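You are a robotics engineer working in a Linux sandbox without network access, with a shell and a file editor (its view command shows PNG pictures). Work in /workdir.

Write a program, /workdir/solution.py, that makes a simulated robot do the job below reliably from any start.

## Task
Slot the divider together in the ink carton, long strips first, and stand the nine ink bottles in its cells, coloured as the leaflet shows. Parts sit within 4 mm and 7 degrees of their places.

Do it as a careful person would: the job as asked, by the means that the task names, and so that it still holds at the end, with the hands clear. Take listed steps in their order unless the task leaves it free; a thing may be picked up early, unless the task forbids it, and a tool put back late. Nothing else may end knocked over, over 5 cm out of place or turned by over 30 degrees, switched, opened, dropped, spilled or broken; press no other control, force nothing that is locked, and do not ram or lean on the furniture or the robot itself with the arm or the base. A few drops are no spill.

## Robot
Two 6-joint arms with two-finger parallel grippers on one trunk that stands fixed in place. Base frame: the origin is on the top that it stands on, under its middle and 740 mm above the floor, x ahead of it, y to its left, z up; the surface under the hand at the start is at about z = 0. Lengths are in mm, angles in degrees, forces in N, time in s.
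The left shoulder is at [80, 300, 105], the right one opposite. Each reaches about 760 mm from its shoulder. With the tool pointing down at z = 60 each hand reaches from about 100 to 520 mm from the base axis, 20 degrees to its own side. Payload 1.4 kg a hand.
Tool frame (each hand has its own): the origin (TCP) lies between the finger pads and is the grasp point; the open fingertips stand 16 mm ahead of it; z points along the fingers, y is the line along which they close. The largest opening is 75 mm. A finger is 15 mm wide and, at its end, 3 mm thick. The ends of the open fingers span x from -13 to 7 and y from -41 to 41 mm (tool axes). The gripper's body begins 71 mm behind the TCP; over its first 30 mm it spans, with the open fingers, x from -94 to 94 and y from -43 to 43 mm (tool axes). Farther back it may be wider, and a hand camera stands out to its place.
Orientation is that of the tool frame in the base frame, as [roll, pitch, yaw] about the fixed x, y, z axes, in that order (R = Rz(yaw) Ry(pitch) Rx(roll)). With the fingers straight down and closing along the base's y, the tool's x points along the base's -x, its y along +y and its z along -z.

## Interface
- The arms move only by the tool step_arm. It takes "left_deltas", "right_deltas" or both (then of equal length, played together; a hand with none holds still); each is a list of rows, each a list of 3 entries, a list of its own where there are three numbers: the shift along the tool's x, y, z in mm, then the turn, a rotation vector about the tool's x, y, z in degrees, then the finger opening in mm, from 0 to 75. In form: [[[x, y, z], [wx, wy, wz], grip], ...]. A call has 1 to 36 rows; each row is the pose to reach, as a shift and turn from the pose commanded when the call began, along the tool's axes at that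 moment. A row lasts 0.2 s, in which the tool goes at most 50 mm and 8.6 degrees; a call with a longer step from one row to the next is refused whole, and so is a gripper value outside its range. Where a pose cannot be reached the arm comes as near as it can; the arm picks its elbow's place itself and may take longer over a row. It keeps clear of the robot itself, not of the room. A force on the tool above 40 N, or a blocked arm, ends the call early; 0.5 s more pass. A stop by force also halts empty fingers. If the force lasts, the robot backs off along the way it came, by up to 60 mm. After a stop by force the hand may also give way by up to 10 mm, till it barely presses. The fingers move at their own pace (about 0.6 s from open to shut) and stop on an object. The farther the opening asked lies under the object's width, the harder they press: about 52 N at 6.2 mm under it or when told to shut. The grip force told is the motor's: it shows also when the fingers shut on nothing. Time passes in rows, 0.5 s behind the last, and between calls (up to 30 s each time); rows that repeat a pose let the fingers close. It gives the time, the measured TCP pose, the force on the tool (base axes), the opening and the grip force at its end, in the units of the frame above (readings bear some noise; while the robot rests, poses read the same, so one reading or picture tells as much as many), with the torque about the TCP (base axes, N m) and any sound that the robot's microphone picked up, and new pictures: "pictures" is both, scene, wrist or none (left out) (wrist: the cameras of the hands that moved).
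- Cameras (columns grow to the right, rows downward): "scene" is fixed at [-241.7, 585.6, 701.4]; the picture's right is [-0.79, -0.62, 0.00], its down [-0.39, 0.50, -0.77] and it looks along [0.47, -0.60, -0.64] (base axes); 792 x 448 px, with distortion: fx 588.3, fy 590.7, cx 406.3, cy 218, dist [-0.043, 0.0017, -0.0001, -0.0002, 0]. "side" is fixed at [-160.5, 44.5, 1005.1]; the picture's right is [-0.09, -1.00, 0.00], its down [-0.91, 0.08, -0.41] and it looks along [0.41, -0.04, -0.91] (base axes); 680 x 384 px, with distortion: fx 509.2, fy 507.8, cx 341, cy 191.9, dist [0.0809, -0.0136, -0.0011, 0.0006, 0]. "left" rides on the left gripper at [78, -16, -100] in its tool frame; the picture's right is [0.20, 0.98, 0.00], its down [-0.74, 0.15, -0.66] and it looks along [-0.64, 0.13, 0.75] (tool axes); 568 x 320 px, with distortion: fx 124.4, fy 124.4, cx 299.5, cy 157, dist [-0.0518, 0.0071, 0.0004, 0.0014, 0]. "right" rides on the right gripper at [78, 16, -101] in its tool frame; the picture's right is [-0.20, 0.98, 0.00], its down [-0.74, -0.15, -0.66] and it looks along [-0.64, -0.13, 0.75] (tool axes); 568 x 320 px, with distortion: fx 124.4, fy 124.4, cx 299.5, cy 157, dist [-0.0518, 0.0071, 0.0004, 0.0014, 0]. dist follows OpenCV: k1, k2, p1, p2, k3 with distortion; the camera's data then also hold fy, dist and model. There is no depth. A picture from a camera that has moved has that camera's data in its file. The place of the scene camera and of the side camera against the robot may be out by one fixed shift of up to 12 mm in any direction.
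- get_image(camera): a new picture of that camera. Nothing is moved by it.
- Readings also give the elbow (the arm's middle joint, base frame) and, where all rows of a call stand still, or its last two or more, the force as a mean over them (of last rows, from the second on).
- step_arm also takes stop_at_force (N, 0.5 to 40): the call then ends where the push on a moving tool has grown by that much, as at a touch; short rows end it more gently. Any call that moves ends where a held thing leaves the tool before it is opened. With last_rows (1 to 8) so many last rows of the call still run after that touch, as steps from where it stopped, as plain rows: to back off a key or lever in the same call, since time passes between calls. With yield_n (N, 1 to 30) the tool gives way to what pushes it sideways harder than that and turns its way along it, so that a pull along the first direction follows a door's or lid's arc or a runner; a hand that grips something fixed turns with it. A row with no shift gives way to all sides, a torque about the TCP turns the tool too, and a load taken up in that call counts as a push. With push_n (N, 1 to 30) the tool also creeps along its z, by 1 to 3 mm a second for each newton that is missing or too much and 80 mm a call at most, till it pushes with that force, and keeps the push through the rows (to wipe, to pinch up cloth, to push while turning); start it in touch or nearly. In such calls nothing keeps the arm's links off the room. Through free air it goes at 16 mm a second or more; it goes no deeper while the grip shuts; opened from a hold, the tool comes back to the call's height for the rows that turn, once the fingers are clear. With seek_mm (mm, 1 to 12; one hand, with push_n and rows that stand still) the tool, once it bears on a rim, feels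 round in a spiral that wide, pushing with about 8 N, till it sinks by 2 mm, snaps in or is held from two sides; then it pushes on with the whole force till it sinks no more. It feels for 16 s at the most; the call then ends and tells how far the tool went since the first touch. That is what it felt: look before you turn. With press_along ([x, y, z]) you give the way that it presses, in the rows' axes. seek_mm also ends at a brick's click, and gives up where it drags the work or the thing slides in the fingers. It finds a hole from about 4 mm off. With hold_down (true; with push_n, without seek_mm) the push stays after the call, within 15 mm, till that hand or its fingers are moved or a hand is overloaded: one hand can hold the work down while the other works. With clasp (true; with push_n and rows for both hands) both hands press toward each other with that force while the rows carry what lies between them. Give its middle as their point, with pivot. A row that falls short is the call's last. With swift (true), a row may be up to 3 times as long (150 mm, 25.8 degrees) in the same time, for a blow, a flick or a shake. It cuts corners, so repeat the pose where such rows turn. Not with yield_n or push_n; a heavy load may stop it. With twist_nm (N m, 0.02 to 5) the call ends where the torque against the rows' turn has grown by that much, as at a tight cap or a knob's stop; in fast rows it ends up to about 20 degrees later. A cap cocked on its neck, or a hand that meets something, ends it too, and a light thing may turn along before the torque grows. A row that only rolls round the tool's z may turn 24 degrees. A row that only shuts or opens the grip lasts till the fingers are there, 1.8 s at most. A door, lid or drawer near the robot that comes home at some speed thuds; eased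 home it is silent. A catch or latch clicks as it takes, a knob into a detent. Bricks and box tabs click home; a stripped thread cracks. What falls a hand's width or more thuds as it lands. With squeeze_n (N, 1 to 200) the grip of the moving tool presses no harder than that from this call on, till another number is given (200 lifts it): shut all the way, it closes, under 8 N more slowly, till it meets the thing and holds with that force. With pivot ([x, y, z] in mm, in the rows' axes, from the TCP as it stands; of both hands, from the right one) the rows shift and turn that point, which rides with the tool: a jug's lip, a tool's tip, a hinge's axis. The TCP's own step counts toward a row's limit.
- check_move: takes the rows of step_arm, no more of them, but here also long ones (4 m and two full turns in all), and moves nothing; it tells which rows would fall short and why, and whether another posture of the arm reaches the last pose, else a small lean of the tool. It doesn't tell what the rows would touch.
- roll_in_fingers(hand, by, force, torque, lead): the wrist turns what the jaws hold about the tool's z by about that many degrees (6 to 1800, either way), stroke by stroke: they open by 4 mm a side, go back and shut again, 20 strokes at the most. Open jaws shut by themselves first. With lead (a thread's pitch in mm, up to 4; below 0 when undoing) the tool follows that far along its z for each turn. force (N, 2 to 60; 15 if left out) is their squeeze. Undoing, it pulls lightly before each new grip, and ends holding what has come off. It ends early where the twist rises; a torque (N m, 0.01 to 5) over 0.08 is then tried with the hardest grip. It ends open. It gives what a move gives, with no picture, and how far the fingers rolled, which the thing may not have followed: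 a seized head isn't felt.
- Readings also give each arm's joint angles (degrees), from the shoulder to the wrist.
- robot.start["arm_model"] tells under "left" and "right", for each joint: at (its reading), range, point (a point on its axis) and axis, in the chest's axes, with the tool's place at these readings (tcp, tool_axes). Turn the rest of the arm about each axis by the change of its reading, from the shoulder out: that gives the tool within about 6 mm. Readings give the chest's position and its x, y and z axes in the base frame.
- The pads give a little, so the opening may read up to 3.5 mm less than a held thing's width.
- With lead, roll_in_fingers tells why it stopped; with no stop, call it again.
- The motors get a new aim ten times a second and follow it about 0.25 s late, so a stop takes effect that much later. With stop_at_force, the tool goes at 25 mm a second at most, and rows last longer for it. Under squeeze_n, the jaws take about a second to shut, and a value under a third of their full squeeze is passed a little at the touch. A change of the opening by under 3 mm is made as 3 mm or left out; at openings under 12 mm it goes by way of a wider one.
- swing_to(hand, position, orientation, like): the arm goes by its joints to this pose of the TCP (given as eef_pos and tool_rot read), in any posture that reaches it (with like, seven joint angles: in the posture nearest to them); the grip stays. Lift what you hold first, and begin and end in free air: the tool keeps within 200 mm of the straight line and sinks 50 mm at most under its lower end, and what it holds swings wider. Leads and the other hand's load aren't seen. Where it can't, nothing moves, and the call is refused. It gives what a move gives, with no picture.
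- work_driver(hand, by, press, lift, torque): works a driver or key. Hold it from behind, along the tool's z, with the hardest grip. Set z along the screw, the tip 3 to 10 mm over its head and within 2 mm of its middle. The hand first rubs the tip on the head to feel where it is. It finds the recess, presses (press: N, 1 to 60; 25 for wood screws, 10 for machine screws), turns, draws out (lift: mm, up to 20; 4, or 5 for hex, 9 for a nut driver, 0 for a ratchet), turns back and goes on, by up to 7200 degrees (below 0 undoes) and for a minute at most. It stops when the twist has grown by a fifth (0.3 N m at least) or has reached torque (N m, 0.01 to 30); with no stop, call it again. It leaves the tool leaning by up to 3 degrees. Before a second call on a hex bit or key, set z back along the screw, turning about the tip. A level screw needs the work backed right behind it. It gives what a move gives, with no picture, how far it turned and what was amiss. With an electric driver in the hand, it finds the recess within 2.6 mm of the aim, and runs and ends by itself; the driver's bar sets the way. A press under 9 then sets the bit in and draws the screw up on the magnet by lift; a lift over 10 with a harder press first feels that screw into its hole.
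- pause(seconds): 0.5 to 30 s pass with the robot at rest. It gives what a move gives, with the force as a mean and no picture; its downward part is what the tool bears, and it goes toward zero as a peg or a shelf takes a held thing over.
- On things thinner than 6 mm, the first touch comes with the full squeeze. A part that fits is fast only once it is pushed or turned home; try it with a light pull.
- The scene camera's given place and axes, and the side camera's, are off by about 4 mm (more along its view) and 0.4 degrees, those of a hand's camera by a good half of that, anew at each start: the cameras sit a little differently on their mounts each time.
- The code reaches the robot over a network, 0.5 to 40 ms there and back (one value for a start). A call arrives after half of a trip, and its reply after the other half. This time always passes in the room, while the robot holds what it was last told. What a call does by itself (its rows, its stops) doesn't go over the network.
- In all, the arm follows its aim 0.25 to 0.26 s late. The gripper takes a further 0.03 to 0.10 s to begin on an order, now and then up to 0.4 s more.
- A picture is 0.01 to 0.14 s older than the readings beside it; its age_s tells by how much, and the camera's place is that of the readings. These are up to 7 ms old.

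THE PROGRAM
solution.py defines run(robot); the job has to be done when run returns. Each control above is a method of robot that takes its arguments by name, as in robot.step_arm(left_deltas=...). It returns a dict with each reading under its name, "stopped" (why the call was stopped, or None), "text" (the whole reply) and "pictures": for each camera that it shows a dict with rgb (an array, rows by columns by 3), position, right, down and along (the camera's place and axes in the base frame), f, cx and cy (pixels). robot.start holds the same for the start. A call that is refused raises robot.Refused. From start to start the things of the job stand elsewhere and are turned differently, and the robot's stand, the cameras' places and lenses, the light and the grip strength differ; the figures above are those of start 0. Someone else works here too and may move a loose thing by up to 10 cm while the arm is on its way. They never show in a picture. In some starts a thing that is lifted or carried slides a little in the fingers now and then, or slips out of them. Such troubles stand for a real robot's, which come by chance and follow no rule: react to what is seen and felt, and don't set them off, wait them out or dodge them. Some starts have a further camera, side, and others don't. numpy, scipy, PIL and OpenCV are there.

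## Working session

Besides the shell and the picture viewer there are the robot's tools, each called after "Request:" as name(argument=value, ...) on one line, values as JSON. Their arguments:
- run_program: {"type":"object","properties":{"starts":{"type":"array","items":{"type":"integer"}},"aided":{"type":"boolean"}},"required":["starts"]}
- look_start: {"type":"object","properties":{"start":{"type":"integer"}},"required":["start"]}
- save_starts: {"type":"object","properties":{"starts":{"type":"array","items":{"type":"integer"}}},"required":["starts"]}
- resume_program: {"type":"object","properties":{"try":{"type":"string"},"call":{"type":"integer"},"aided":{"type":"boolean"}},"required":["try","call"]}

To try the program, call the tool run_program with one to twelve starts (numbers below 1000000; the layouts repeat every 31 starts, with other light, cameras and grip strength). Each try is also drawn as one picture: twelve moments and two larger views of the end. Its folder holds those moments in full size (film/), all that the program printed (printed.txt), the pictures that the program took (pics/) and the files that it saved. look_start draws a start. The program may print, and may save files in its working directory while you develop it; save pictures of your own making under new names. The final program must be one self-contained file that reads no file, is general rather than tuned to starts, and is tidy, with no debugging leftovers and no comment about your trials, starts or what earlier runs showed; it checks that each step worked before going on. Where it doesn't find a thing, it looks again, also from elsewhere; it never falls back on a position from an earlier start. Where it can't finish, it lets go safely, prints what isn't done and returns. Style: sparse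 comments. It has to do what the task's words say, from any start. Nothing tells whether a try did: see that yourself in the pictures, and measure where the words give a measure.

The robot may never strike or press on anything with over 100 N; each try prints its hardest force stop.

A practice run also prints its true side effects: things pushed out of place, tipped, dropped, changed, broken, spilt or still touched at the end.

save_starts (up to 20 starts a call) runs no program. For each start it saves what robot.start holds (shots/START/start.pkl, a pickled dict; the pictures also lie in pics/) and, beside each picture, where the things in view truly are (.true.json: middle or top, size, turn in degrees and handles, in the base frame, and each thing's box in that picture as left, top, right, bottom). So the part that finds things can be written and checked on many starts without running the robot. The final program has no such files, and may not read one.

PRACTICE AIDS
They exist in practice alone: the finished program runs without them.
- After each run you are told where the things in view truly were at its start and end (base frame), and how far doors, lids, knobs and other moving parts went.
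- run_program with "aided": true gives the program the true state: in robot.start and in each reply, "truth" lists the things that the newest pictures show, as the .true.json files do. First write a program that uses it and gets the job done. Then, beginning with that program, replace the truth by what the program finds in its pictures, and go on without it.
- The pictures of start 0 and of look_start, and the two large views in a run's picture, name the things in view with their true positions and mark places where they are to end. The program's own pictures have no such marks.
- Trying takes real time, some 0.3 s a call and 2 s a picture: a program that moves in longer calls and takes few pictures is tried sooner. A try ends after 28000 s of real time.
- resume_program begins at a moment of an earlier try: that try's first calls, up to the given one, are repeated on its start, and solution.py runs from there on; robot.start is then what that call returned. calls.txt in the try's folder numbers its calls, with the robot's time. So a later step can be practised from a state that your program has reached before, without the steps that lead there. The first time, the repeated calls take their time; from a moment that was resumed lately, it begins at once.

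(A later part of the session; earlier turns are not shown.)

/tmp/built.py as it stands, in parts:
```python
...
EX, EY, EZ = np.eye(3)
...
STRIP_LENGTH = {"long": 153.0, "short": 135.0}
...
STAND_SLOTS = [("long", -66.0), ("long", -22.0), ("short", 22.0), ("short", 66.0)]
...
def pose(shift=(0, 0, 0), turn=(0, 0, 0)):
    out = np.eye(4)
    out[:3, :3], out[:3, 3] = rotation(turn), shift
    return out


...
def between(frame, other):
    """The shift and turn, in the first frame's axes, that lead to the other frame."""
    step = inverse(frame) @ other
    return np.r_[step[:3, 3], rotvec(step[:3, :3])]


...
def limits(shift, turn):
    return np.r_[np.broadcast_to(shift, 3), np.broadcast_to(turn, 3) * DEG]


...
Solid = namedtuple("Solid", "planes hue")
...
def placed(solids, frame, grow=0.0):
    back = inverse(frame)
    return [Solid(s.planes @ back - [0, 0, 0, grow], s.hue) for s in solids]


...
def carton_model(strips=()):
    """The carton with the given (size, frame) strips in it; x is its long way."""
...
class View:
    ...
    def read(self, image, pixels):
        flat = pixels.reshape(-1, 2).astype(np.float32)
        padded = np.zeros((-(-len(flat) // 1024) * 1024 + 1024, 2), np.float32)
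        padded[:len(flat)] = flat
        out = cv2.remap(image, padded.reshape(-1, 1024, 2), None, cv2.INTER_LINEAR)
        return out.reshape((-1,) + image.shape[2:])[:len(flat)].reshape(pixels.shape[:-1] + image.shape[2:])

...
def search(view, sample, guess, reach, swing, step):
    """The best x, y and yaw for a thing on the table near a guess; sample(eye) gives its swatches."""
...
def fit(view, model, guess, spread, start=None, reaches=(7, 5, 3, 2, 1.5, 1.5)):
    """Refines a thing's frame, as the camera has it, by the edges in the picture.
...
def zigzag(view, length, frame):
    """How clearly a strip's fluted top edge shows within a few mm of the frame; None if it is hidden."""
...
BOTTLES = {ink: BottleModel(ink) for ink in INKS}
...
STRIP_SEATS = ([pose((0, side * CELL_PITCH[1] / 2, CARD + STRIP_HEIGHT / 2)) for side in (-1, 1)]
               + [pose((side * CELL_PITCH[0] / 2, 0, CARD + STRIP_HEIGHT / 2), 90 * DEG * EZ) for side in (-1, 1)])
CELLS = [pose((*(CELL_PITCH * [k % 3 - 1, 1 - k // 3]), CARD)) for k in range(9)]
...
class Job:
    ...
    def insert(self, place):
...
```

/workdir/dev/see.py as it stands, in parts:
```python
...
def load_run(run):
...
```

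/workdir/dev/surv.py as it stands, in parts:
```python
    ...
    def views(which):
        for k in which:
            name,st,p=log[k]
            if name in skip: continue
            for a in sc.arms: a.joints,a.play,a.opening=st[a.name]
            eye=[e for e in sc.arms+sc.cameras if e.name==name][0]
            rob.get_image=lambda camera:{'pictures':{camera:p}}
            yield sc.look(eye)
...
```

```bash
cd /workdir/dev; sed -n 1,260p src/07_job.py
```

```text
# ---------------------------------------------------------------- how the parts are handled

STRIP_SEATS = ([pose((0, side * CELL_PITCH[1] / 2, CARD + STRIP_HEIGHT / 2)) for side in (-1, 1)]
               + [pose((side * CELL_PITCH[0] / 2, 0, CARD + STRIP_HEIGHT / 2), 90 * DEG * EZ) for side in (-1, 1)])
CELLS = [pose((*(CELL_PITCH * [k % 3 - 1, 1 - k // 3]), CARD)) for k in range(9)]
PARKED = CARRY - 25 * DEG * np.eye(6)[0]
FAR = np.radians([0.0, -12, 85, 75, 90, 0])
OUTLOOKS = [[(CARRY, 25, 0), (CARRY, 70, 0)], [(FAR, 50, 70), (FAR, 10, -70), (FAR, 0, 70)]]
Part = namedtuple("Part", "kind holder seat")
Lift = namedtuple("Lift", "cost holder frames entry")
Plan = namedtuple("Plan", "cost arm carried part pick place")
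NO_LIFT = Lift(np.inf, None, None, None)


def tilt_cost(tilt):
    return 0.012 * abs(tilt - 15) + 0.4 * (tilt > 35)


class Entry:
    """A slanted way into a tight seat: one edge of the part dips in first, on the side that way points to."""

    def __init__(self, kind, seat, way):
        self.kind, self.seat, self.way = kind, seat, way
        self.edges = [seat[:3, 3] * [1, 1, 0] + sign * way * kind.span / 2 + CARD * EZ for sign in (1, -1)]
        self.sides = np.array([CARTON[2] - CARD if abs(edge @ way) > 60 else STRIP_HEIGHT for edge in self.edges])
        self.angle = np.arcsin((kind.lead + self.sides[1] - self.sides[0]) / kind.span)

    def frame(self, out, depth, share=1.0):
        """The part with a share of the slant, its first edge that deep and that far beyond touching the side."""
        angle = self.angle * share
        out += self.kind.play - max(depth, self.kind.dip) * np.tan(angle)
        shift = out * self.way + (self.sides[0] - depth) * EZ
        return pose(self.edges[0] + shift, np.cross(EZ, self.way) * angle) @ pose(-self.edges[0]) @ self.seat

    def depths(self, frame):
        """How far the first and the second edge lie below the tops of their sides."""
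        return self.sides + CARD - apply(frame @ inverse(self.seat), self.edges)[:, 2]


class Strip:
    """lead is how much deeper than the second edge the first one goes in, and gap how far from its side."""

    width, squeeze, wide, ajar, tracker = CARD, 18.0, 28.0, 20.0, Flutes
    play, lead, dip, gap, push, late_slant = 1.0, 15.0, 5.5, 3.5, 1.5, 0.7
    pick_heights, place_heights = [0, 22, 45, 65, 85], [0, 30, 60, 75, 90]
    turns = np.array([0, np.pi])
    grasps = [(tilt_cost(tilt) + 0.5 * bool(x), grasp((x - 5 + tilt / 4, 0, 13), tilt * DEG))
              for tilt in (-25, -12, -6, 0, 10, 20, 30, 40, 48) for x in (0, -48, 48)]

    def __init__(self, size):
        self.size, self.name, self.model, self.span = size, size + " strip", strip_model(size), STRIP_LENGTH[size]
        self.load = np.c_[grid(np.linspace(-1, 1, 7) * (self.span / 2 - 4), [0], [-17, 17]), np.full(14, 4.0)]

    def entries(self, seat):
        return [(0.0, Entry(self, seat, sign * seat[:3, 0])) for sign in (-1, 1)]


class Bottle:
    width, squeeze, wide, ajar, tracker = 2 * CAP_RADIUS, 45.0, 50.0, 36.0, Outline
    play, lead, dip, gap, push, late_slant = 1.5, 10.0, 5.0, 4.5, 2.0, 0.0
    pick_heights, place_heights = [0, 20, 40, 66, 92], [0, 27, 54, 73, 92]
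    turns = np.arange(24) * 15 * DEG
    grasps = [(tilt_cost(tilt), grasp((0, 0, 70), tilt * DEG)) for tilt in (-12, -6, 0, 6, 12, 22, 32, 42, 50)]
    load = np.c_[np.vstack([ring(12, 7, 8), ring(12, 40, 8)]), np.full(16, 8.0)]
    span = 2 * BOTTLE_RADIUS

    def __init__(self, ink):
        self.ink, self.name, self.model = ink, ink + " bottle", BOTTLES[ink]

    def entries(self, seat):
        """The cells are tight along y only and are filled from +y on; the camera judges distance least well."""
        options = [Entry(self, seat, way) for way in (-EY, EY)]
        return [(12 * entry.angle ** 2 + 2.0 * (entry.way[1] > 0 and entry.sides[0] == STRIP_HEIGHT)
                 + 0.4 * seat[1, 0] ** 2, entry) for entry in options]


class BottleByCap(Bottle):
    """A fallen bottle, taken so that it can be stood up."""

    grasps = [(0.3 * (tilt < 0), grasp((0, 0, 70), tilt * DEG)) for tilt in (-63, -55, 55, 63)]


class BottleByBody(Bottle):
    """A fallen bottle, taken so that it can be laid down another way round."""

    width, wide = 2 * BOTTLE_RADIUS, 62.0
    grasps = [(abs(tilt - 90) / 60, grasp((0, 0, 30), sign * tilt * DEG)) for tilt in range(54, 127, 18) for sign in (1, -1)]


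# ---------------------------------------------------------------- the job

class Job:
    def __init__(self, robot):
        self.robot, self.scene = robot, Scene(robot)
        self.slots, self.strips, self.chart, self.filled = [0, 1, 2, 3], [], (), 0
        self.arm, self.held, self.carried, self.tracker = None, None, None, None
        self.way_out, self.stale, self.drift = [], True, np.zeros(3)

    # ---- getting about

    def obstacles(self, arm, without=None):
        scene = self.scene
        right = min([-300] + [thing.value[1] for thing in scene.things]) - 200
        solids = POLE + [box((-900, -1500, -100), (1500, 1500, 0)), box((-900, -1500, 0), (-130, 1500, 1500)),
                         box((-900, -1500, 0), (1500, right, 1500))]
        if scene.leaflet is not None:
            sheet = on_sheet([-900, 215], [-5, 300])
            solids += placed([hull(np.vstack([sheet, sheet * [0, 1, 1] + 300 * EX])),
                              box((170, -1500, 0), (900, 1500, 1500))], scene.leaflet)
        solids += [solid for other in scene.arms if other is not arm for solid in arm_bulk(other, PARKED)]
        if without and without is scene.stand:
            solids += placed(stand_model(self.slots[1:]).solids, without.frame)
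        return solids + [solid for thing in scene.things if thing is not without for solid in thing.bulk()]

    def travel(self, posture):
        arm = self.arm
        spheres = hand_spheres(arm, arm.opening)
        if self.held:
            spheres = np.vstack([spheres, np.c_[apply(self.carried, self.held.load[:, :3]), self.held.load[:, 3]]])
        arm.follow(route(arm, posture, spheres, self.obstacles(arm)), 30.0, True)

    def use(self, arm):
        if self.arm not in (None, arm):
            self.travel(PARKED)
        self.arm = arm

    def postures(self, holder, frames):
        postures, room = self.arm.solve(holder.frame @ np.asarray(frames) @ inverse(self.carried))
        if room.min() < -1 * DEG:
            raise Failed("the place is out of the %s arm's reach" % self.arm.name)
        return postures

    def glide(self, holder, frames, pace, learn=True):
        self.arm.follow(self.postures(holder, frames), pace, learn)

    def steer(self, holder, frame, shift, turn, **options):
        return self.arm.steer(holder.frame @ frame, self.carried, limits(shift, turn), **options)

    def approach(self, lift):
        """Goes to the top of a lift, looks about, and notes the way back out of it."""
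        self.travel(self.postures(lift.holder, lift.frames[-1:])[0])
        self.scene.spot_bottles(self.check(lift.holder, 15) if lift.holder in self.scene.things else self.look())
        self.way_out = self.postures(lift.holder, lift.frames)

    def withdraw(self):
        """Rises straight up at first, then along the lift that the hand came down."""
        arm, way, self.way_out = self.arm, self.way_out, []
        heights = [arm.tool(posture)[2, 3] - arm.frame[2, 3] for posture in way]
        above = [k for k, height in enumerate(heights) if height > 10]
        if above:
            posture, room = arm.solve(pose(heights[above[0]] * EZ) @ arm.frame)
            arm.follow([posture if room > 0 else way[above[0]]], 7.0)
        if above[1:]:
            arm.follow(way[above[1:]], 15.0, arm.aim_known)

    # ---- looking

    def survey(self):
        """Looks over the table from more and more places, till all that is needed has been found."""
        scene = self.scene
        if self.arm:
            self.travel(PARKED)
        for arm in scene.arms:
            arm.follow([np.r_[arm.posture[0], CARRY[1:]], PARKED], 35.0)
        scene.views, views = [], [scene.look(eye) for eye in scene.cameras + scene.arms]
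        for outlooks in OUTLOOKS:
            for arm in scene.arms:
                for posture, heading, roll in outlooks:
                    goal = posture + np.radians([heading, 0, 0, 0, 0, roll])
                    arm.follow([np.r_[arm.posture[0], CARRY[1:5], arm.posture[5]], goal], 35.0, True)
                    views.append(scene.look(arm))
                arm.follow([np.r_[arm.posture[0], CARRY[1:]], PARKED], 35.0, True)
            scene.digest(views)
            views = []
            self.chart = max(scene.charts, key=scene.charts.get, default=())
            found = scene.carton and scene.stand and not scene.carton.lost and not scene.stand.lost
            if found and scene.chart_known and not self.missing():
                break
        if not (found and self.chart):
            raise Failed("the carton, the stand or the leaflet is nowhere to be seen")
        self.stale = False

    def missing(self):
        wanted = Counter(self.chart[self.filled + isinstance(self.held, Bottle):])
        return wanted - Counter(bottle.name for bottle in self.scene.bottles)

    def look(self):
        """A picture from the working hand, which also tells how the part now sits between the fingers."""
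        arm, kind, scene = self.arm, self.held, self.scene
        view = scene.look(arm)
        if kind:
            if arm.opening < 0.5 * kind.width:
                raise Failed("the %s has slipped out" % kind.name)
            scene.prepare(view)
            guess = inverse(arm.mount) @ self.carried
            self.tracker = self.tracker or kind.tracker(view, kind, guess)
            frame, match = self.tracker.find(view, guess, apply(inverse(self.carried), 8 * EZ))
            self.last = match, self.carried, frame, view.in_front #DEV
            if match > 0.55:
                self.carried = arm.mount @ frame
            view.hand = view.hand + placed(kind.model.solids, inverse(arm.mount) @ self.carried, 2.0)
        return view

    def check(self, thing, leeway, may_be_hidden=False):
        """Measures where the thing stands before the hand; fails if that is not as expected."""
        scene, view = self.scene, self.look()
        if thing.name in INKS:
            scene.observe(view, scene.carton, scene.carton.value, 0.7)
        before = inverse(view.frame) @ thing.frame
        scene.loosen(thing, thing.jitter)
        if not (scene.locate(view, thing, (0, 25) if may_be_hidden else (0, 25, 120)) or may_be_hidden):
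            thing.lost = self.stale = True
            if thing.name in INKS:
                scene.forget(thing)
                scene.upset = True
                scene.spot_bottles(view)
                self.stale = bool(self.missing())
            raise Failed("the %s is no longer there" % thing.name)
        moved = np.linalg.norm(between(before, inverse(view.frame) @ thing.frame) * [1, 1, 1, 60, 60, 60 * (thing.name not in INKS)])
        self.out = moved #DEV
        if moved > leeway:
            raise Failed("the %s has moved" % thing.name)
        return view

    # ---- planning

    def plan_lift(self, arm, part, carried, solids):
        kind, frame = part.kind, part.holder.frame
        seats = [frame @ part.seat @ pose(turn=turn * EZ) for turn in kind.turns]
        frames, costs = best_columns(arm, seats, kind.pick_heights, carried, kind.wide, kind.load, solids)
        return Lift(costs.min(), part.holder, inverse(frame) @ frames[costs.argmin()], None)

    def into(self, kind, target):
        """A goal: for an arm and its grasp, the best way down into a seat in the carton."""
        def goal(arm, carried, solids):
            carton, hold = self.scene.carton, (carried, kind.ajar, kind.load, solids)
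            seats = [target @ pose(turn=turn * EZ) for turn in kind.turns]
            frames, costs = best_columns(arm, carton.frame @ seats, kind.place_heights, *hold)
            options = [(costs[k] + cost + 0.15 * entry.way @ self.drift, k, entry)
                       for k in np.flatnonzero(costs < np.inf) for cost, entry in kind.entries(seats[k])]
            if not options:
                return NO_LIFT
            slanted = [[entry.frame(0, kind.lead), entry.frame(-kind.gap, -5)] for _, _, entry in options]
            totals = 0.5 * rate(arm, carton.frame @ np.array(slanted), *hold) + [option[0] for option in options]
            _, k, entry = options[totals.argmin()]
            return Lift(totals.min(), carton, inverse(carton.frame) @ frames[k], entry)
        return goal

    def aside(self, kind, upright, onward):
        """A goal: the best way to set a bottle on the table so that the onward goal can be reached from there."""
        @functools.cache
        def rests(arm):
            places = self.scene.spots(arm)
            if upright:
                return [standing(kind.ink, place) for place in places]
            return [Fallen(kind.ink, place, np.arctan2(*(arm.points[0, :2] - place)[::-1]) + turn * DEG)
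                    for place in places[:5] for turn in (0, -40, 40, -75, 75)]

        @functools.cache
```

```bash
cd /workdir/dev; sed -n 260,510p src/07_job.py; cat wrap.py
```

```text
        @functools.cache
        def next_plan(rest):
            return self.plan(Part((Bottle if upright else BottleByCap)(kind.ink), rest, np.eye(4)), onward)

        def goal(arm, carried, solids):
            lifts = [self.plan_lift(arm, Part(kind, rest, np.eye(4)), carried, solids) for rest in rests(arm)]
            lifts = [lift._replace(cost=lift.cost + rank / len(lifts)) for rank, lift in enumerate(lifts)]
            usable = (lift for lift in sorted(lifts, key=lambda lift: lift.cost)
                      if lift.cost < np.inf and next_plan(lift.holder))
            return min(itertools.islice(usable, 2), key=lambda lift: lift.cost + next_plan(lift.holder).cost, default=NO_LIFT)
        return goal

    def plan(self, part, goal):
        """The best arm and grasp that take the part from where it is to the goal; None if there is none."""
        best, least = None, np.inf
        for arm in self.scene.arms:
            solids = self.obstacles(arm, part.holder)
            for cost, carried in sorted(part.kind.grasps, key=lambda option: option[0]):
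                cost += 0.2 * (arm is not self.arm)
                pick = cost < least and self.plan_lift(arm, part, carried, solids)
                place = pick and cost + pick.cost < least and goal(arm, carried, solids)
                if place and cost + pick.cost + place.cost < least:
                    least = cost + pick.cost + place.cost
                    best = Plan(least, arm, carried, part, pick, place)
        return best

    def goals(self, kind, target):
        """Where a part may go next, each with the way to hold it: to its seat, or else by way of the table."""
        seat = self.into(kind, target)
        if isinstance(kind, Strip):
            return [(kind, seat)]
        upright, by_body = self.aside(kind, True, seat), BottleByBody(kind.ink)
        return [(BottleByCap(kind.ink), upright), (by_body, self.aside(by_body, False, upright)), (kind, seat), (kind, upright)]

    def parts(self, kind):
        """The parts that can be taken in this way, the likeliest first."""
        scene = self.scene
        if isinstance(kind, Strip):
            return [Part(kind, scene.stand, slot_frame(slot)) for slot in self.slots[:1] if slot == len(self.strips)]
        bottles = [bottle for bottle in scene.bottles if bottle.name == kind.ink and bottle.round == (type(kind) is Bottle)]
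        bottles.sort(key=lambda b: np.linalg.norm(b.value[:2] - scene.carton.value[:2]) - 2000 * min(b.score, 0.8))
        return [Part(kind, bottle, np.eye(4)) for bottle in bottles]

    def choose(self, kind, target):
        for way, goal in self.goals(kind, target):
            plans = []
            for part in self.parts(way):
                plans += filter(None, [self.plan(part, goal)])
                if plans and plans[-1].cost < 4:
                    break
            if plans:
                return min(plans, key=lambda plan: plan.cost)
        self.stale = self.scene.upset = True
        raise Failed("no %s is in sight and in reach" % kind.name)

    def replan(self, kind, target):
        """The way on for the part that is held."""
        for way, goal in self.goals(kind, target):
            if type(way) is type(self.held):
                place = goal(self.arm, self.carried, self.obstacles(self.arm))
                if place.cost < np.inf:
                    return place
        raise Failed("there is no way on for the %s" % kind.name)

    # ---- taking and placing

    def take(self, plan):
        arm, kind, holder, frames = plan.arm, plan.part.kind, plan.part.holder, plan.pick.frames
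        self.use(arm)
        self.carried, arm.grip = plan.carried, kind.wide
        self.approach(plan.pick)
        if rate(arm, holder.frame @ frames[None], self.carried, kind.wide - 4, kind.load, self.obstacles(arm, holder))[0] == np.inf:
            raise Failed("the way to the %s is no longer free" % kind.name)
        self.glide(holder, frames[-2:0:-1], 15.0)
        self.check(holder, 8)
        self.steer(holder, frames[1], 3.0, 2.0)
        self.glide(holder, frames[:1], 8.0)
        self.check(holder, 5)
        self.steer(holder, frames[0], (1.5, 1.0, 1.3), (1, 1.5, 1.2))
        self.way_out = self.postures(holder, frames)
        away = between(self.carried, inverse(arm.frame) @ holder.frame @ frames[0])
        arm.set_grip(0.0, squeeze_n=kind.squeeze)
        if not max(kind.width - 4.5, 1.5) < arm.opening < kind.width + 2:
            raise Failed("the %s is not between the fingers" % kind.name)
        self.held, self.carried, self.tracker = kind, nudged(self.carried, away * [1, 0, 1, 0, 1, 0]), None
        if holder is self.scene.stand:
            holder.model = stand_model(self.slots[1:])
            self.slots.pop(0)
        else:
            self.scene.forget(holder)
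        self.look()
        self.withdraw()

    def depths(self, entry):
        self.check(self.scene.carton, 20, True)
        return entry.depths(inverse(self.scene.carton.frame) @ self.arm.frame @ self.carried)

    def enter(self, entry):
        """Dips the first edge in, lays it against its side, and goes on down till the second edge is in too."""
        kind, carton = self.held, self.scene.carton
        gap, dip, push = kind.gap, kind.dip, kind.push
        for _ in range(3):
            self.check(carton, 15)
            self.steer(carton, entry.frame(-gap, -5), (1.3, 1.3, 2.5), (1.2, 0.8, 1.2))
            dipped = entry.frame(-gap, dip)
            self.glide(carton, [dipped], 3.0)
            self.steer(carton, dipped, (2.0, 2.0, 1.2), 1.5, tries=2, learn=False)
            if self.depths(entry)[0] > dip / 2:
                self.steer(carton, dipped, (2.0, 1.5, 1.4), (1.5, 1.0, 1.5), tries=2, learn=False)
                deep = kind.lead + 3.5
                way = [entry.frame(push, dip + 0.5), entry.frame(push + 2.5, deep), entry.frame(push + 3.5, deep, kind.late_slant)]
                self.glide(carton, way, 2.0, False)
                self.drift += entry.way
                if self.depths(entry).min() > (deep - kind.lead * kind.late_slant) * 0.45:
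                    return
                NOTE('second edge caught') #DEV
                self.glide(carton, [entry.frame(0, kind.lead - 2), entry.frame(0, dip)], 3.0, False)
                push += 1.5
            else:
                NOTE('first edge caught') #DEV
                gap += 1.0
            self.glide(carton, [entry.frame(-gap, -5)], 4.0, False)
        raise Failed("the %s has caught on an edge" % kind.name)

    def insert(self, place):
        kind, carton, entry = self.held, place.holder, place.entry
        floor = entry.sides[0]

        def level(depth):
            return entry.frame(-kind.play, depth, 0)

        self.approach(place)
        self.glide(carton, [*place.frames[-2:-1], entry.frame(-kind.gap, -5)], 10.0)
        self.enter(entry)
        if isinstance(kind, Strip):
            depth = floor - (5 if kind.size == "long" else 25)
            self.glide(carton, [level(kind.lead + 3.5), level(depth)], 2.5, False)
            self.check(carton, 10, True)
            self.steer(carton, level(depth), (2, 1.0, 2.5), (1, 1.2, 0.8), tries=4, learn=False)
        for _ in range(3):
            self.glide(carton, [level(floor + 1.5)], 4.0, False)
            left = (entry.sides - self.depths(entry)).mean()
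            if left < 1.5:
                break
        if left > 3.5:
            raise Failed("the %s does not go down" % kind.name)
        self.let_go(kind.ajar)

    def lower(self, most):
        """Lowers the held part till something bears it, and lets it go."""
        arm, start = self.arm, self.arm.frame
        for depth in np.arange(5, most, 5.0):
            posture, room = arm.solve(pose(-depth * EZ) @ start)
            if room < -1 * DEG:
                break
            arm.follow([posture], 5.0)
            if arm.frame[2, 3] > start[2, 3] - depth + 4.5:
                break
        self.let_go(self.held.wide)

    def set_down(self, place):
        self.approach(place)
        self.glide(place.holder, place.frames[-2:0:-1], 12.0)
        self.lower(45)
        self.withdraw()
        self.scene.spot_bottles(self.look())
        self.stale = bool(self.missing())

    def let_go(self, opening):
        self.held = None
        self.arm.set_grip(opening)

    def recover(self):
        arm, scene = self.arm, self.scene
        if self.held:
            arm.note(self.robot.pause(seconds=1.0))
            if arm.opening < 0.5 * self.held.width:
                self.held, self.stale, scene.upset = None, True, True
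                for bottle in scene.bottles:
                    bottle.score = 0.0
        if arm:
            if not self.held and arm.grip == 0:
                self.let_go(Bottle.ajar)
            self.withdraw()
        for arm in scene.arms:
            if not arm.aim_known:
                arm.restate_aim()
        if self.stale:
            self.survey()

    def put(self, kind, target):
        """Brings a part of this kind to its seat, starting over from wherever a try goes wrong."""
        reason = None
        for _ in range(14):
            try:
                self.recover()
                if self.held:
                    place = self.replan(kind, target)
                else:
                    plan = self.choose(kind, target)
                    self.take(plan)
                    place = plan.place
                if place.entry:
                    return self.insert(place)
                self.set_down(place)
            except Failed as trouble:
                NOTE(trouble) #DEV
                if str(trouble) == str(reason) and "in sight" in str(trouble): #DEV
                    raise #DEV
                reason = trouble
        raise Failed(reason)

    def confirm_strips(self, view):
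        scene = self.scene
        scene.prepare(view, scene.carton)
        frame = inverse(view.frame) @ scene.carton.frame
        view.in_front += placed(scene.carton.model.solids[:4], frame, 1.0)
        return [zigzag(view, STRIP_LENGTH[size], frame @ seat) or 0 for size, seat in self.strips]

    def confirm_bottle(self, view, kind, cell):
        scene = self.scene
        scene.prepare(view)
        guess = inverse(view.frame) @ scene.carton.frame @ cell
        found = fit(view, kind.model, guess, np.diag(limits((3, 2, 4), (1, 1, 0.01)) ** 2))
        return found.support, found.count, between(guess, found.frame)[:3]

    def work(self):
        scene = self.scene
        for (size, _), seat in zip(STAND_SLOTS, STRIP_SEATS):
            self.put(Strip(size), seat)
            self.strips.append((size, seat))
            scene.carton.model = carton_model(self.strips)
            self.withdraw()
            CHECK(self.confirm_strips(self.check(scene.carton, 20, True)))
        for ink, cell in zip(self.chart, CELLS):
            self.put(Bottle(ink), cell)
            self.withdraw()
            CHECK(*self.confirm_bottle(self.check(scene.carton, 20, True), Bottle(ink), cell))
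            scene.carton.contents += placed(BOTTLE_BULK, cell)
            self.filled += 1
        self.travel(PARKED)


def run(robot):
    Job(robot).work()
"""Development wrapper: logs what the job does."""
import lib,pickle,time,os,traceback
from lib import *
DROP=[None]; CFG={}; T0=time.time(); N=[0]; MOVES=[]; VIEWS=[]; TRUTH=[None]; FITS=[]
F=open('trace.txt','w',buffering=1)
def P(*a): print('%4.0f'%(time.time()-T0),*a,file=F)
class Spy:
    def __init__(s,robot,noside=False):
        s._r=robot; s.start=dict(robot.start); s.Refused=robot.Refused; s.n=0
        if noside: s.start['pictures']={k:v for k,v in robot.start['pictures'].items() if k!='side'}
    def __getattr__(s,k):
        f=getattr(s._r,k)
        def g(**kw):
            if k=='step_arm' and DROP[0] is not None:
                key=[x for x in kw if x.endswith('_deltas')][0]; rows=kw[key]
                if DROP[0]<len(rows)*0.2:
                    i=max(int(DROP[0]/0.2),0); DROP[0]=None
                    rows=[[a,b,50.0 if j>=i else c] for j,(a,b,c) in enumerate(rows[:i+2])]
                    f(**{**kw,key:rows}); r=dict(f(**{key:[[[0,0,0],[0,0,0],0.0]]},pictures='none')); s.n+=2; s.reply=r
                    r['stopped']='FORCED: the held thing left the tool'; P('   call',s.n,'STOPPED',r['stopped']); return r
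                DROP[0]-=len(rows)*0.2+0.5
            r=f(**kw); s.n+=1; s.reply=r
            if r.get('truth'): TRUTH[0]=r['truth']
            if r.get('stopped'): P('   call',s.n,'STOPPED',r['stopped'])
            for line in r['text'].split('\n'):
                if 'sound' in line or 'heard' in line: P('   call',s.n,line)
            return r
        return g
def hook(cls,name,after=None,before=None):
    f=getattr(cls,name)
    def g(self,*a,**k):
        if before: before(self,*a,**k)
        try: r=f(self,*a,**k)
        except Failed as e:
            pass
            raise
        if after: after(self,r,*a,**k)
        return r
    setattr(cls,name,g)
def fmt(v): return ' '.join('%.1f'%x for x in v)
def force(arm):
    r=arm.robot.reply; return np.array(r.get(arm.name+'_wrist_force',[0,0,0]))
def after_follow(arm,r,path,pace,learn=False,**k):
    MOVES.append((arm.name,*arm.log,arm.aim.copy(),arm.joints.copy(),arm.posture,arm.lag.copy(),force(arm),pace))
    e=between(arm.tool(arm.log[1]),arm.frame); R=arm.frame[:3,:3]
    P('      go#%d rows %d err %s | %s F %s'%(arm.robot.n,arm.log[4],fmt(R@e[:3]),fmt(np.degrees(arm.posture-arm.log[1])),fmt(force(arm))))
hook(Arm,'follow',after_follow)
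hook(Arm,'steer',lambda s,r,goal,carried,tol,**k:P('    steer %.1f'%r,fmt(show6(between(goal,s.frame@carried)))))
hook(Arm,'set_grip',lambda s,r,*a,**k:P('    grip',a,s.opening))
def after_scene_look(sc,view,eye):
    N[0]+=1; view.n=N[0]; VIEWS.append((view.n,view.eye.name,view.rgb.astype(np.uint8),view.focal,view.centre,view.dist,view.frame.copy(),TRUTH[0]))
hook(Scene,'look',after_scene_look)
def keep(view,tag,model,frame,extra=None):
    FITS.append((view.n,tag,model,frame,list(view.in_front),extra))
def after_look(job,view):
    if job.held and job.tracker is not CFG.get('tracker'):
        CFG['tracker']=job.tracker; DROP[0]=None
        if CFG['rng'].random()<CFG.get('drops' if job.held.width>CARD else 'strip_drops',0) and CFG.get('most',9)>0:
            CFG['most']=CFG.get('most',9)-1; DROP[0]=CFG['rng'].uniform(*CFG.get('when',(1.0,7.0))); P('DROP in %.1f s'%DROP[0])
    if job.held:
        m,c,fr,fro=job.last; d=show6(between(c,job.arm.mount@fr))
        P('  pic %d held %.2f'%(view.n,m),fmt(d),'w',job.arm.opening,'SLID' if abs(d).max()>2.5 or m<0.6 else '')
        front=view.in_front; view.in_front=fro; keep(view,'held',job.held.model,fr,inverse(job.arm.mount)@c); view.in_front=front
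    else: keep(view,'none',Model(),np.eye(4)) if 0 else None
hook(Job,'look',after_look)
def after_locate(job,view,thing,*a,**k):
    r=job.out
    f,s=job.scene.last
    rel=fmt(show6(between(thing.frame,job.arm.frame@job.carried)))
    if TRUTH[0] and thing.name=='carton':
        c=[t for t in TRUTH[0] if t['name']=='ink carton']; o=[t for t in TRUTH[0] if 'divider' in t['name'] or 'bottle' in t['name']]
        if c and o:
            C=on_table(*c[0]['centre'][:2],thing.value[2]+wrapped(c[0]['yaw']*DEG-thing.value[2],np.pi))
            mid=apply(inverse(thing.frame)@job.arm.frame@job.carried,[0,0,39.5*(job.held is not None and job.held.width>CARD)])
            t=min(o,key=lambda t:np.linalg.norm(apply(inverse(C),t['centre'])-mid))
            if job.held: rel+=' | true-est '+fmt(apply(inverse(C),t['centre'])-mid)+' tilt %d'%t['tilt']
            else: rel=' '.join('%s(%s)%d'%(t['name'][0],fmt(apply(inverse(C),t['centre'])),t['tilt']) for t in o if (abs(apply(inverse(C),t['centre']))<90).all() and ('divider' in t['name'] or t['tilt']>2 or t['centre'][2]>44))
    P('  pic %d %s out %.1f sup %.2f n %d surp %.0f at'%(view.n,thing.name,r,f.support,f.count,s),fmt(thing.value*[1,1,1/DEG,1,1/DEG][:len(thing.value)]),'| rel',rel)
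    job.scene.prepare(view,thing); keep(view,thing.name,thing.model,f.frame)
hook(Job,'check',after_locate)
def after_plan(job,p,kind,*a):
    c=inverse(p.carried)
    P('PLAN',kind.name.split()[0],'call',job.scene.robot.n,p.arm.name,'cost %.1f tilt %.0f x %.0f'%(p.cost,np.degrees(np.arctan2(c[0,2],-c[2,2])),c[0,3]),'pick %.0f place %.0f'%(yaw_of(p.pick.frames[0])/DEG,yaw_of(p.place.frames[0])/DEG),*(['way',p.place.entry.way.round(),'angle %.0f'%(p.place.entry.angle/DEG)] if p.place.entry else ['ASIDE',p.place.holder.value.round(1)]),type(p.part.holder).__name__,p.part.holder.value.round(1))
hook(Job,'choose',after_plan)
lib.NOTE=lambda t:P('NOTE',t)
lib.CHECK=lambda *a:P('CHECK',fmt(np.hstack(a)*([10] if len(a)==1 else [10,1,1,1,1])))
def after_survey(job,r,*a):
    sc=job.scene
    P('SURVEY',sc.carton.value*[1,1,1/DEG],sc.stand.value*[1,1,1/DEG],sc.leaflet[:2,3],[(''.join(c[0] for c in k),round(float(v),1)) for k,v in sc.charts.items()],' '.join('%s%d(%.0f,%.0f%s)%.2f'%(b.name[0],b.votes,*b.value[:2],'' if b.round else ',LYING %.0f'%(b.value[2]/DEG),b.score) for b in sc.bottles))
    if sc.upset:
        T={}
        for v in VIEWS[-len(sc.views):]:
            for t in v[-1] or []:
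                if 'bottle' in t['name'] and (t['tilt']>3 or t['centre'][2]>45): T[(t['name'][0],*np.round(t['centre'][:2],-1))]=t
        P('TRUE fallen',*['%s(%s)t%d'%(t['name'][0],fmt(t['centre']),t['tilt']) for t in T.values()])
hook(Job,'survey',after_survey)
def dump(job,*a,**k):
    import copy
    sc=job.scene
    STATES.append((N[0],sc.robot.n,dict(arms=[(a.value,a.mount.copy(),a.joints,a.play) for a in sc.arms],things=[(t.name,t.value,t.score) for t in sc.things],views=[v.n for v in sc.views],cams=[c.value for c in sc.cameras],leaflet=sc.leaflet,slots=list(job.slots),strips=len(job.strips),bottles=len(sc.carton.contents)//2,arm=job.arm and job.arm.name,drift=job.drift.copy())))
STATES=[]
hook(Job,'choose',before=dump)
hook(Job,'depths',lambda job,r,*a:P('    depths',fmt(r)))
hook(Scene,'fallen',lambda sc,r,view,ink,place:P('      fallen? pic',view.n,ink,fmt(r.value*[1,1,1/DEG,1,1/DEG]),'%.2f'%r.score))
hook(Job,'lower',lambda job,r,*a:P('    lowered to',fmt((job.arm.frame@job.carried)[:3,3])))
def main(robot,body=None,noside=False,**cfg):
    CFG.update(cfg,rng=np.random.default_rng(int(np.asarray(robot.start['pictures']['scene']['rgb'],int).sum())))
    spy=Spy(robot,noside)
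    try: (body or lib.run)(spy)
    except Exception: P(traceback.format_exc()); print(traceback.format_exc().strip().split('\n')[-1][:200])
    finally:
        pickle.dump(STATES,open('states.pkl','wb')); pickle.dump(MOVES,open('moves.pkl','wb'))
        FITS[:]=[(n,t,(m.__class__.__name__,m.solids[0].hue,getattr(m,'lines',None),[tuple(s) for s in m.solids]),fr,[tuple(s) for s in fs],e) for n,t,m,fr,fs,e in FITS]
        pickle.dump((VIEWS,FITS),open('views.pkl','wb')); P('END'); print('real time %.0f s, %d pictures'%(time.time()-T0,N[0]))
```

```bash
cd /workdir; ls runs | tail -20; for d in runs/018* runs/019*; do echo $d; grep -h CHECK $d/trace.txt | cut -c12- | tr '\n' ';'; echo; done | cut -c1-420; cat dev/lib.py | head -30; cat dev/ftest.py
```

```text
017_start1
017_start2
017_start3
017_start4
017_start5
017_start7
017_start8
017_start9
018_start1
018_start10
018_start11
018_start3
018_start5
018_start7
019_start12
019_start14
019_start2
019_start4
019_start6
019_start8
runs/018_start1
6.5;8.0 8.2;4.2 7.2 9.2;6.2 8.0 9.3 9.4;9.6 24.0 -2.9 -2.2 2.0;8.1 22.0 -1.6 -0.8 2.2;8.3 20.0 0.3 0.4 1.7;10.0 18.0 -0.5 1.7 0.3;7.5 24.0 0.6 0.6 2.8;10.0 21.0 -0.7 2.4 0.2;7.4 20.0 -1.9 0.5 2.3;7.7 20.0 -2.3 -0.9 0.7;9.7 30.0 -1.6 -0.4 1.3;
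runs/018_start10
7.5;7.6 7.3;5.5 7.4 9.3;6.3 8.2 9.4 9.6;8.9 25.0 -1.3 -0.4 1.1;8.5 17.0 0.5 1.0 0.3;8.2 18.0 -1.0 -0.1 0.1;7.7 20.0 0.1 1.1 0.0;8.6 18.0 2.6 1.6 0.6;5.8 11.0 -0.5 -0.0 -1.7;9.1 21.0 0.3 2.6 -0.3;9.1 20.0 2.4 -0.4 -0.6;9.4 17.0 -0.5 1.8 -0.8;
runs/018_start11
8.5;8.3 8.9;6.5 8.2 9.5;7.8 8.5 9.4 9.5;9.6 25.0 1.8 0.4 0.8;9.6 23.0 1.5 0.7 1.7;8.2 18.0 3.0 1.3 1.7;7.0 16.0 -3.5 0.5 1.3;7.3 16.0 -2.5 1.0 0.6;9.0 19.0 -3.9 1.2 1.7;6.7 18.0 -3.1 -0.4 0.8;9.2 22.0 -2.6 -0.2 1.6;8.8 21.0 -1.6 -0.5 -0.0;
runs/018_start3
7.7;7.8 8.2;6.5 7.8 9.4;6.2 8.8 9.1 9.4;9.6 23.0 -1.2 1.1 2.9;6.9 20.0 -0.4 0.5 2.8;6.5 20.0 0.6 0.4 2.4;9.5 21.0 -2.0 1.2 1.1;7.6 16.0 -0.6 0.1 1.4;8.5 17.0 -0.4 1.5 1.1;8.6 19.0 0.4 -0.6 1.2;
runs/018_start5
6.0;7.2 7.6;7.7 6.9 9.4;8.6 6.3 9.4 9.4;8.9 24.0 1.6 0.2 0.9;9.5 20.0 0.3 -1.6 -0.2;8.6 18.0 -2.3 -1.4 -0.5;9.6 24.0 -0.5 -2.7 2.3;6.9 18.0 -1.2 -0.7 2.1;9.7 29.0 1.5 -0.2 1.6;
runs/018_start7
8.2;8.0 7.5;6.6 7.5 9.3;5.8 7.5 9.3 9.4;9.2 11.0 -0.3 0.5 0.9;9.6 22.0 -3.2 0.0 1.2;9.2 22.0 -3.3 -0.7 1.0;7.8 18.0 -4.0 0.7 1.7;8.7 20.0 -1.4 1.1 1.5;8.6 19.0 -3.9 1.9 0.0;
runs/019_start12
7.2;7.2 7.4;5.9 7.3 9.3;6.3 8.4 9.4 9.4;9.2 22.0 1.3 0.7 3.0;8.3 19.0 -1.2 1.3 1.4;
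runs/019_start14
9.0;8.1 8.5;6.8 7.2 9.4;4.6 5.1 9.2 4.3;10.0 26.0 -2.1 -0.8 1.2;
runs/019_start2
7.5;7.5 7.3;7.2 6.1 9.6;7.7 5.8 9.4 9.2;8.3 19.0 0.3 -1.8 0.4;8.0 20.0 -0.8 -1.3 1.0;5.9 16.0 -0.4 -0.1 -0.7;8.9 25.0 0.6 -1.3 1.7;7.7 20.0 -0.8 1.2 1.7;4.8 14.0 3.0 -0.9 -0.3;7.6 19.0 -0.3 -0.1 1.0;
runs/019_start4
7.5;7.2 7.5;7.4 5.2 9.4;8.4 7.1 9.3 9.5;8.6 19.0 1.3 -2.3 -0.4;
runs/019_start6
7.8;7.3 7.9;7.9 7.5 9.3;7.9 8.4 9.0 9.2;7.6 22.0 0.6 -0.0 0.9;
runs/019_start8
7.4;8.4 7.5;8.0 5.1 9.4;8.4 6.1 9.3 9.4;9.5 21.0 1.1 -2.3 0.7;8.0 20.0 0.9 -1.2 -0.1;9.0 19.0 -2.1 -1.9 -1.6;10.0 27.0 -1.3 -1.3 2.0;6.4 18.0 -0.4 -0.6 0.5;9.6 25.0 -0.7 -1.6 1.9;
import glob,sys
SRC='\n'.join(open(f).read().rstrip('\n')+'\n' for f in sorted(glob.glob('/workdir/dev/src/[0-9]*.py')))
open('/tmp/built.py','w').write(SRC)
exec(compile(SRC,'/tmp/built.py','exec'),globals())
np.set_printoptions(suppress=True,linewidth=200,precision=2)
def overlay(view,items,crop=(170,0,430,220),s=3,title=''):
    x0,y0,x1,y1=crop
    im=view.rgb[y0:y1,x0:x1,::-1]; im=np.clip(im*min(3,220/np.percentile(im,99.5)),0,255).astype(np.uint8)
    im=cv2.resize(im,None,fx=s,fy=s,interpolation=cv2.INTER_CUBIC)
    for model,frame in items:
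        mk=sort_edges(view,model,frame)
        if not len(mk.points): continue
        o,w=find_edges(view,mk,1.5)
        for u,k,oo,ww in zip(mk.pixels,mk.kinds,o,w):
            c=(0,0,255) if ww==0 else (255,0,255) if abs(oo)>0.8 else [(0,255,255),(255,255,0),(0,255,0),(255,255,255)][k]
            cv2.circle(im,(int(((u[0]-x0+.5)*s-.5)*16),int(((u[1]-y0+.5)*s-.5)*16)),16,c,-1,cv2.LINE_AA,4)
    cv2.putText(im,title,(3,14),0,0.5,(255,255,255),1)
    return im
def sheet(ims,n,path='/tmp/m.png'):
    ims=list(ims); H=max(i.shape[0] for i in ims);W=max(i.shape[1] for i in ims)
    ims=[np.pad(i,((0,H-i.shape[0]),(0,W-i.shape[1]),(0,0))) for i in ims]
    while len(ims)%n: ims.append(ims[0]*0)
    cv2.imwrite(path,np.vstack([np.hstack(ims[i:i+n]) for i in range(0,len(ims),n)]))
def pose_of(r,h):
    T=np.eye(4); T[:3,:3]=Rotation.from_euler('xyz',r[h+'_tool_rot'],degrees=True).as_matrix(); T[:3,3]=r[h+'_eef_pos']; return T
def show6(v): return np.r_[v[:3],np.degrees(v[3:])]
LOG=[]
def DEBUG(*a): print(*a)
def yaw_of(frame): return np.arctan2(frame[1, 0], frame[0, 0])
from ptest import *
from see import load_run
def prep(sc,v):
    arm={a.name:a for a in sc.arms}.get(v.name)
    cam=type('C',(),{})(); cam.value=np.zeros(6); sc.add(cam,[6.0]*3+[0.7*DEG]*3)
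    v.eye=cam; v.place=functools.partial(nudged,v.frame.copy())
    v.hand=placed(hand_solids(75),inverse(arm.mount),2.0) if arm else []; v.room=POLE+[s for a in sc.arms if a is not arm for s in arm_bulk(a,PARKED)]
    return v
def state(run,n):
    S=pickle.load(open('/workdir/runs/'+run+'/states.pkl','rb')); k=min(k for k,s in enumerate(S) if s[0]>=n)
    job=restore(run,k); sc=job.scene
    for t in list(sc.things):
        if not t.round and t.name in INKS: sc.forget(t)
        else: sc.add(t,[2,2,DEG]); t.votes=2
    sc.upset=True
    return job
if __name__=='__main__':
  for a in sys.argv[1:]:
    run,ns=a.split(':'); views,_=load_run(run)
    for n in map(int,ns.split(',')):
        job=state(run,n); sc=job.scene; v=prep(sc,views[n]); t0=time.time(); log=[]
        f=sc.fallen
        def g(*a):
            r=f(*a); o=sorted(sc.last_options,key=lambda o:-o.score)[:2]; log.append(a[1][0]+' '+' / '.join('%s %.2f'%((x.value*[1,1,1/DEG,1,1/DEG]).round().astype(int),x.score) for x in o)); return r
        sc.fallen=g; sc.locate(v,sc.carton,(60,)); sc.spot_bottles(v)
        print(run,n,v.name,'%.0fs'%(time.time()-t0),'TRUE',[(t['name'][0],t['centre'],t['tilt']) for t in v.truth if 'bottle' in t['name'] and (t['tilt']>5 or t['centre'][2]>50)])
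        for l in log: print('     ',l)
        print('   =>',[(b.name,(b.value*[1,1,1/DEG,1,1/DEG]).round()) for b in sc.bottles if not b.round],'carton',sc.carton.value[:2].round(),[t['centre'] for t in v.truth if t['name']=='ink carton'])
```

```bash
cd /workdir/dev; cat see.py | head -20; cat > /tmp/t2.py <<'E'
import sys; sys.path.insert(0,'/workdir/dev')
from lib import *
from see import load_run
import re,glob,os
Z=[];B=[];H=[];G=[]
for d in sorted(glob.glob('/workdir/runs/018*')+glob.glob('/workdir/runs/019*')):
    run=os.path.basename(d); views,fits=load_run(run); L=open(d+'/trace.txt').read().split('\n'); k=0
    for i,l in enumerate(L):
        if 'CHECK' not in l: continue
        n=int(re.search(r'pic (\d+)',L[i-1]).group(1)); v=views[n]; f=[x for x in fits if x[0]==n and x[1]=='carton'][0]
        fr=f[3]; v.in_front=[Solid(*s) for s in f[4]]
        if k<3:
            v.in_front+=placed(carton_model().solids[:4],fr,1.0)
            Z.append(zigzag(v,STRIP_LENGTH[STAND_SLOTS[k+1][0]],fr@STRIP_SEATS[k+1]) or 0)
        elif k>=4:
            ink='blue green red green yellow green red green blue'.split(); c=k-4
            v.in_front+=placed(carton_model(list(zip(['long','long','short','short'],STRIP_SEATS))).solids,fr,1.0)
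            sp=np.diag(limits((3,2,4),(1,1,0.01))**2)
            g=fr@CELLS[c]; r=fit(v,BOTTLES[ink[c]],g,sp); G.append((r.support,r.count))
            g=fr@CELLS[c]@pose(-12*EZ); r=fit(v,BOTTLES[ink[c]],g,sp); H.append((r.support,r.count,between(g,r.frame)[2]))
            if c<8: r=fit(v,BOTTLES[ink[c]],fr@CELLS[c+1],sp); B.append((r.support,r.count))
        k+=1
print('empty strip seat',np.sort(Z)); print('good',np.percentile(G,[0,5,50],axis=0)); print('empty cell',np.percentile(B,[50,90,100],axis=0)); H=np.array(H); print('high',np.sort(H[H[:,0]>0.4][:,2]))
E
python /tmp/t2.py
```

```text
# see.py run ncols scale crop pic[h]...   (h: only the held model; r: raw)
from lib import *
import pickle,sys,glob
def load_run(run):
    d=sorted(glob.glob('/workdir/runs/'+run+'*'))[0]
    V,FT=pickle.load(open(d+'/views.pkl','rb')); views={}; fits=[]
    for n,name,rgb,focal,centre,dist,frame,truth in V:
        v=View(dict(rgb=rgb,f=focal[0],fy=focal[1],cx=centre[0]+.5,cy=centre[1]+.5,dist=dist,right=frame[:3,0],down=frame[:3,1],along=frame[:3,2],position=frame[:3,3])); v.truth=truth; v.name=name; views[n]=v
    for n,tag,(cls,hue,lines,solids),fr,front,extra in FT:
        if cls=='BottleModel': m=BOTTLES[hue]
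        else: m=Model(); m.lines=lines; m.solids=[Solid(*s) for s in solids]
        fits.append((n,tag,m,fr,[Solid(*s) for s in front],extra))
    return views,fits
if __name__=='__main__':
    views,fits=load_run(sys.argv[1]); ims=[]; crop=tuple(map(int,sys.argv[4].split(',')))
    for a in sys.argv[5:]:
        n=int(a.rstrip('hrt')); v=views[n]; items=[]
        for k,tag,m,fr,front,e in fits:
            if k==n and a[-1]!='r' and (tag=='held')==(a[-1]=='h'): v.in_front=front; items.append((m,fr))
        ims.append(overlay(v,items,crop,float(sys.argv[3]),a))
empty strip seat [0.02 0.02 0.04 0.06 0.09 0.09 0.1  0.13 0.13 0.14 0.15 0.15 0.19 0.19 0.21 0.21 0.22 0.22 0.22 0.23 0.24 0.24 0.24 0.24 0.24 0.25 0.25 0.25 0.26 0.26 0.26 0.27 0.27 0.28 0.29 0.3 ]
good [[0. 0.]
 [0. 0.]
 [0. 0.]]
empty cell [[0.   0.  ]
 [0.   0.  ]
 [0.08 2.  ]]
high [ 5.98  6.7   7.66  8.07  8.07  8.28  8.29  8.48  8.73  8.81  9.18  9.62 10.36 10.78 11.07 11.17 11.9 ]
```

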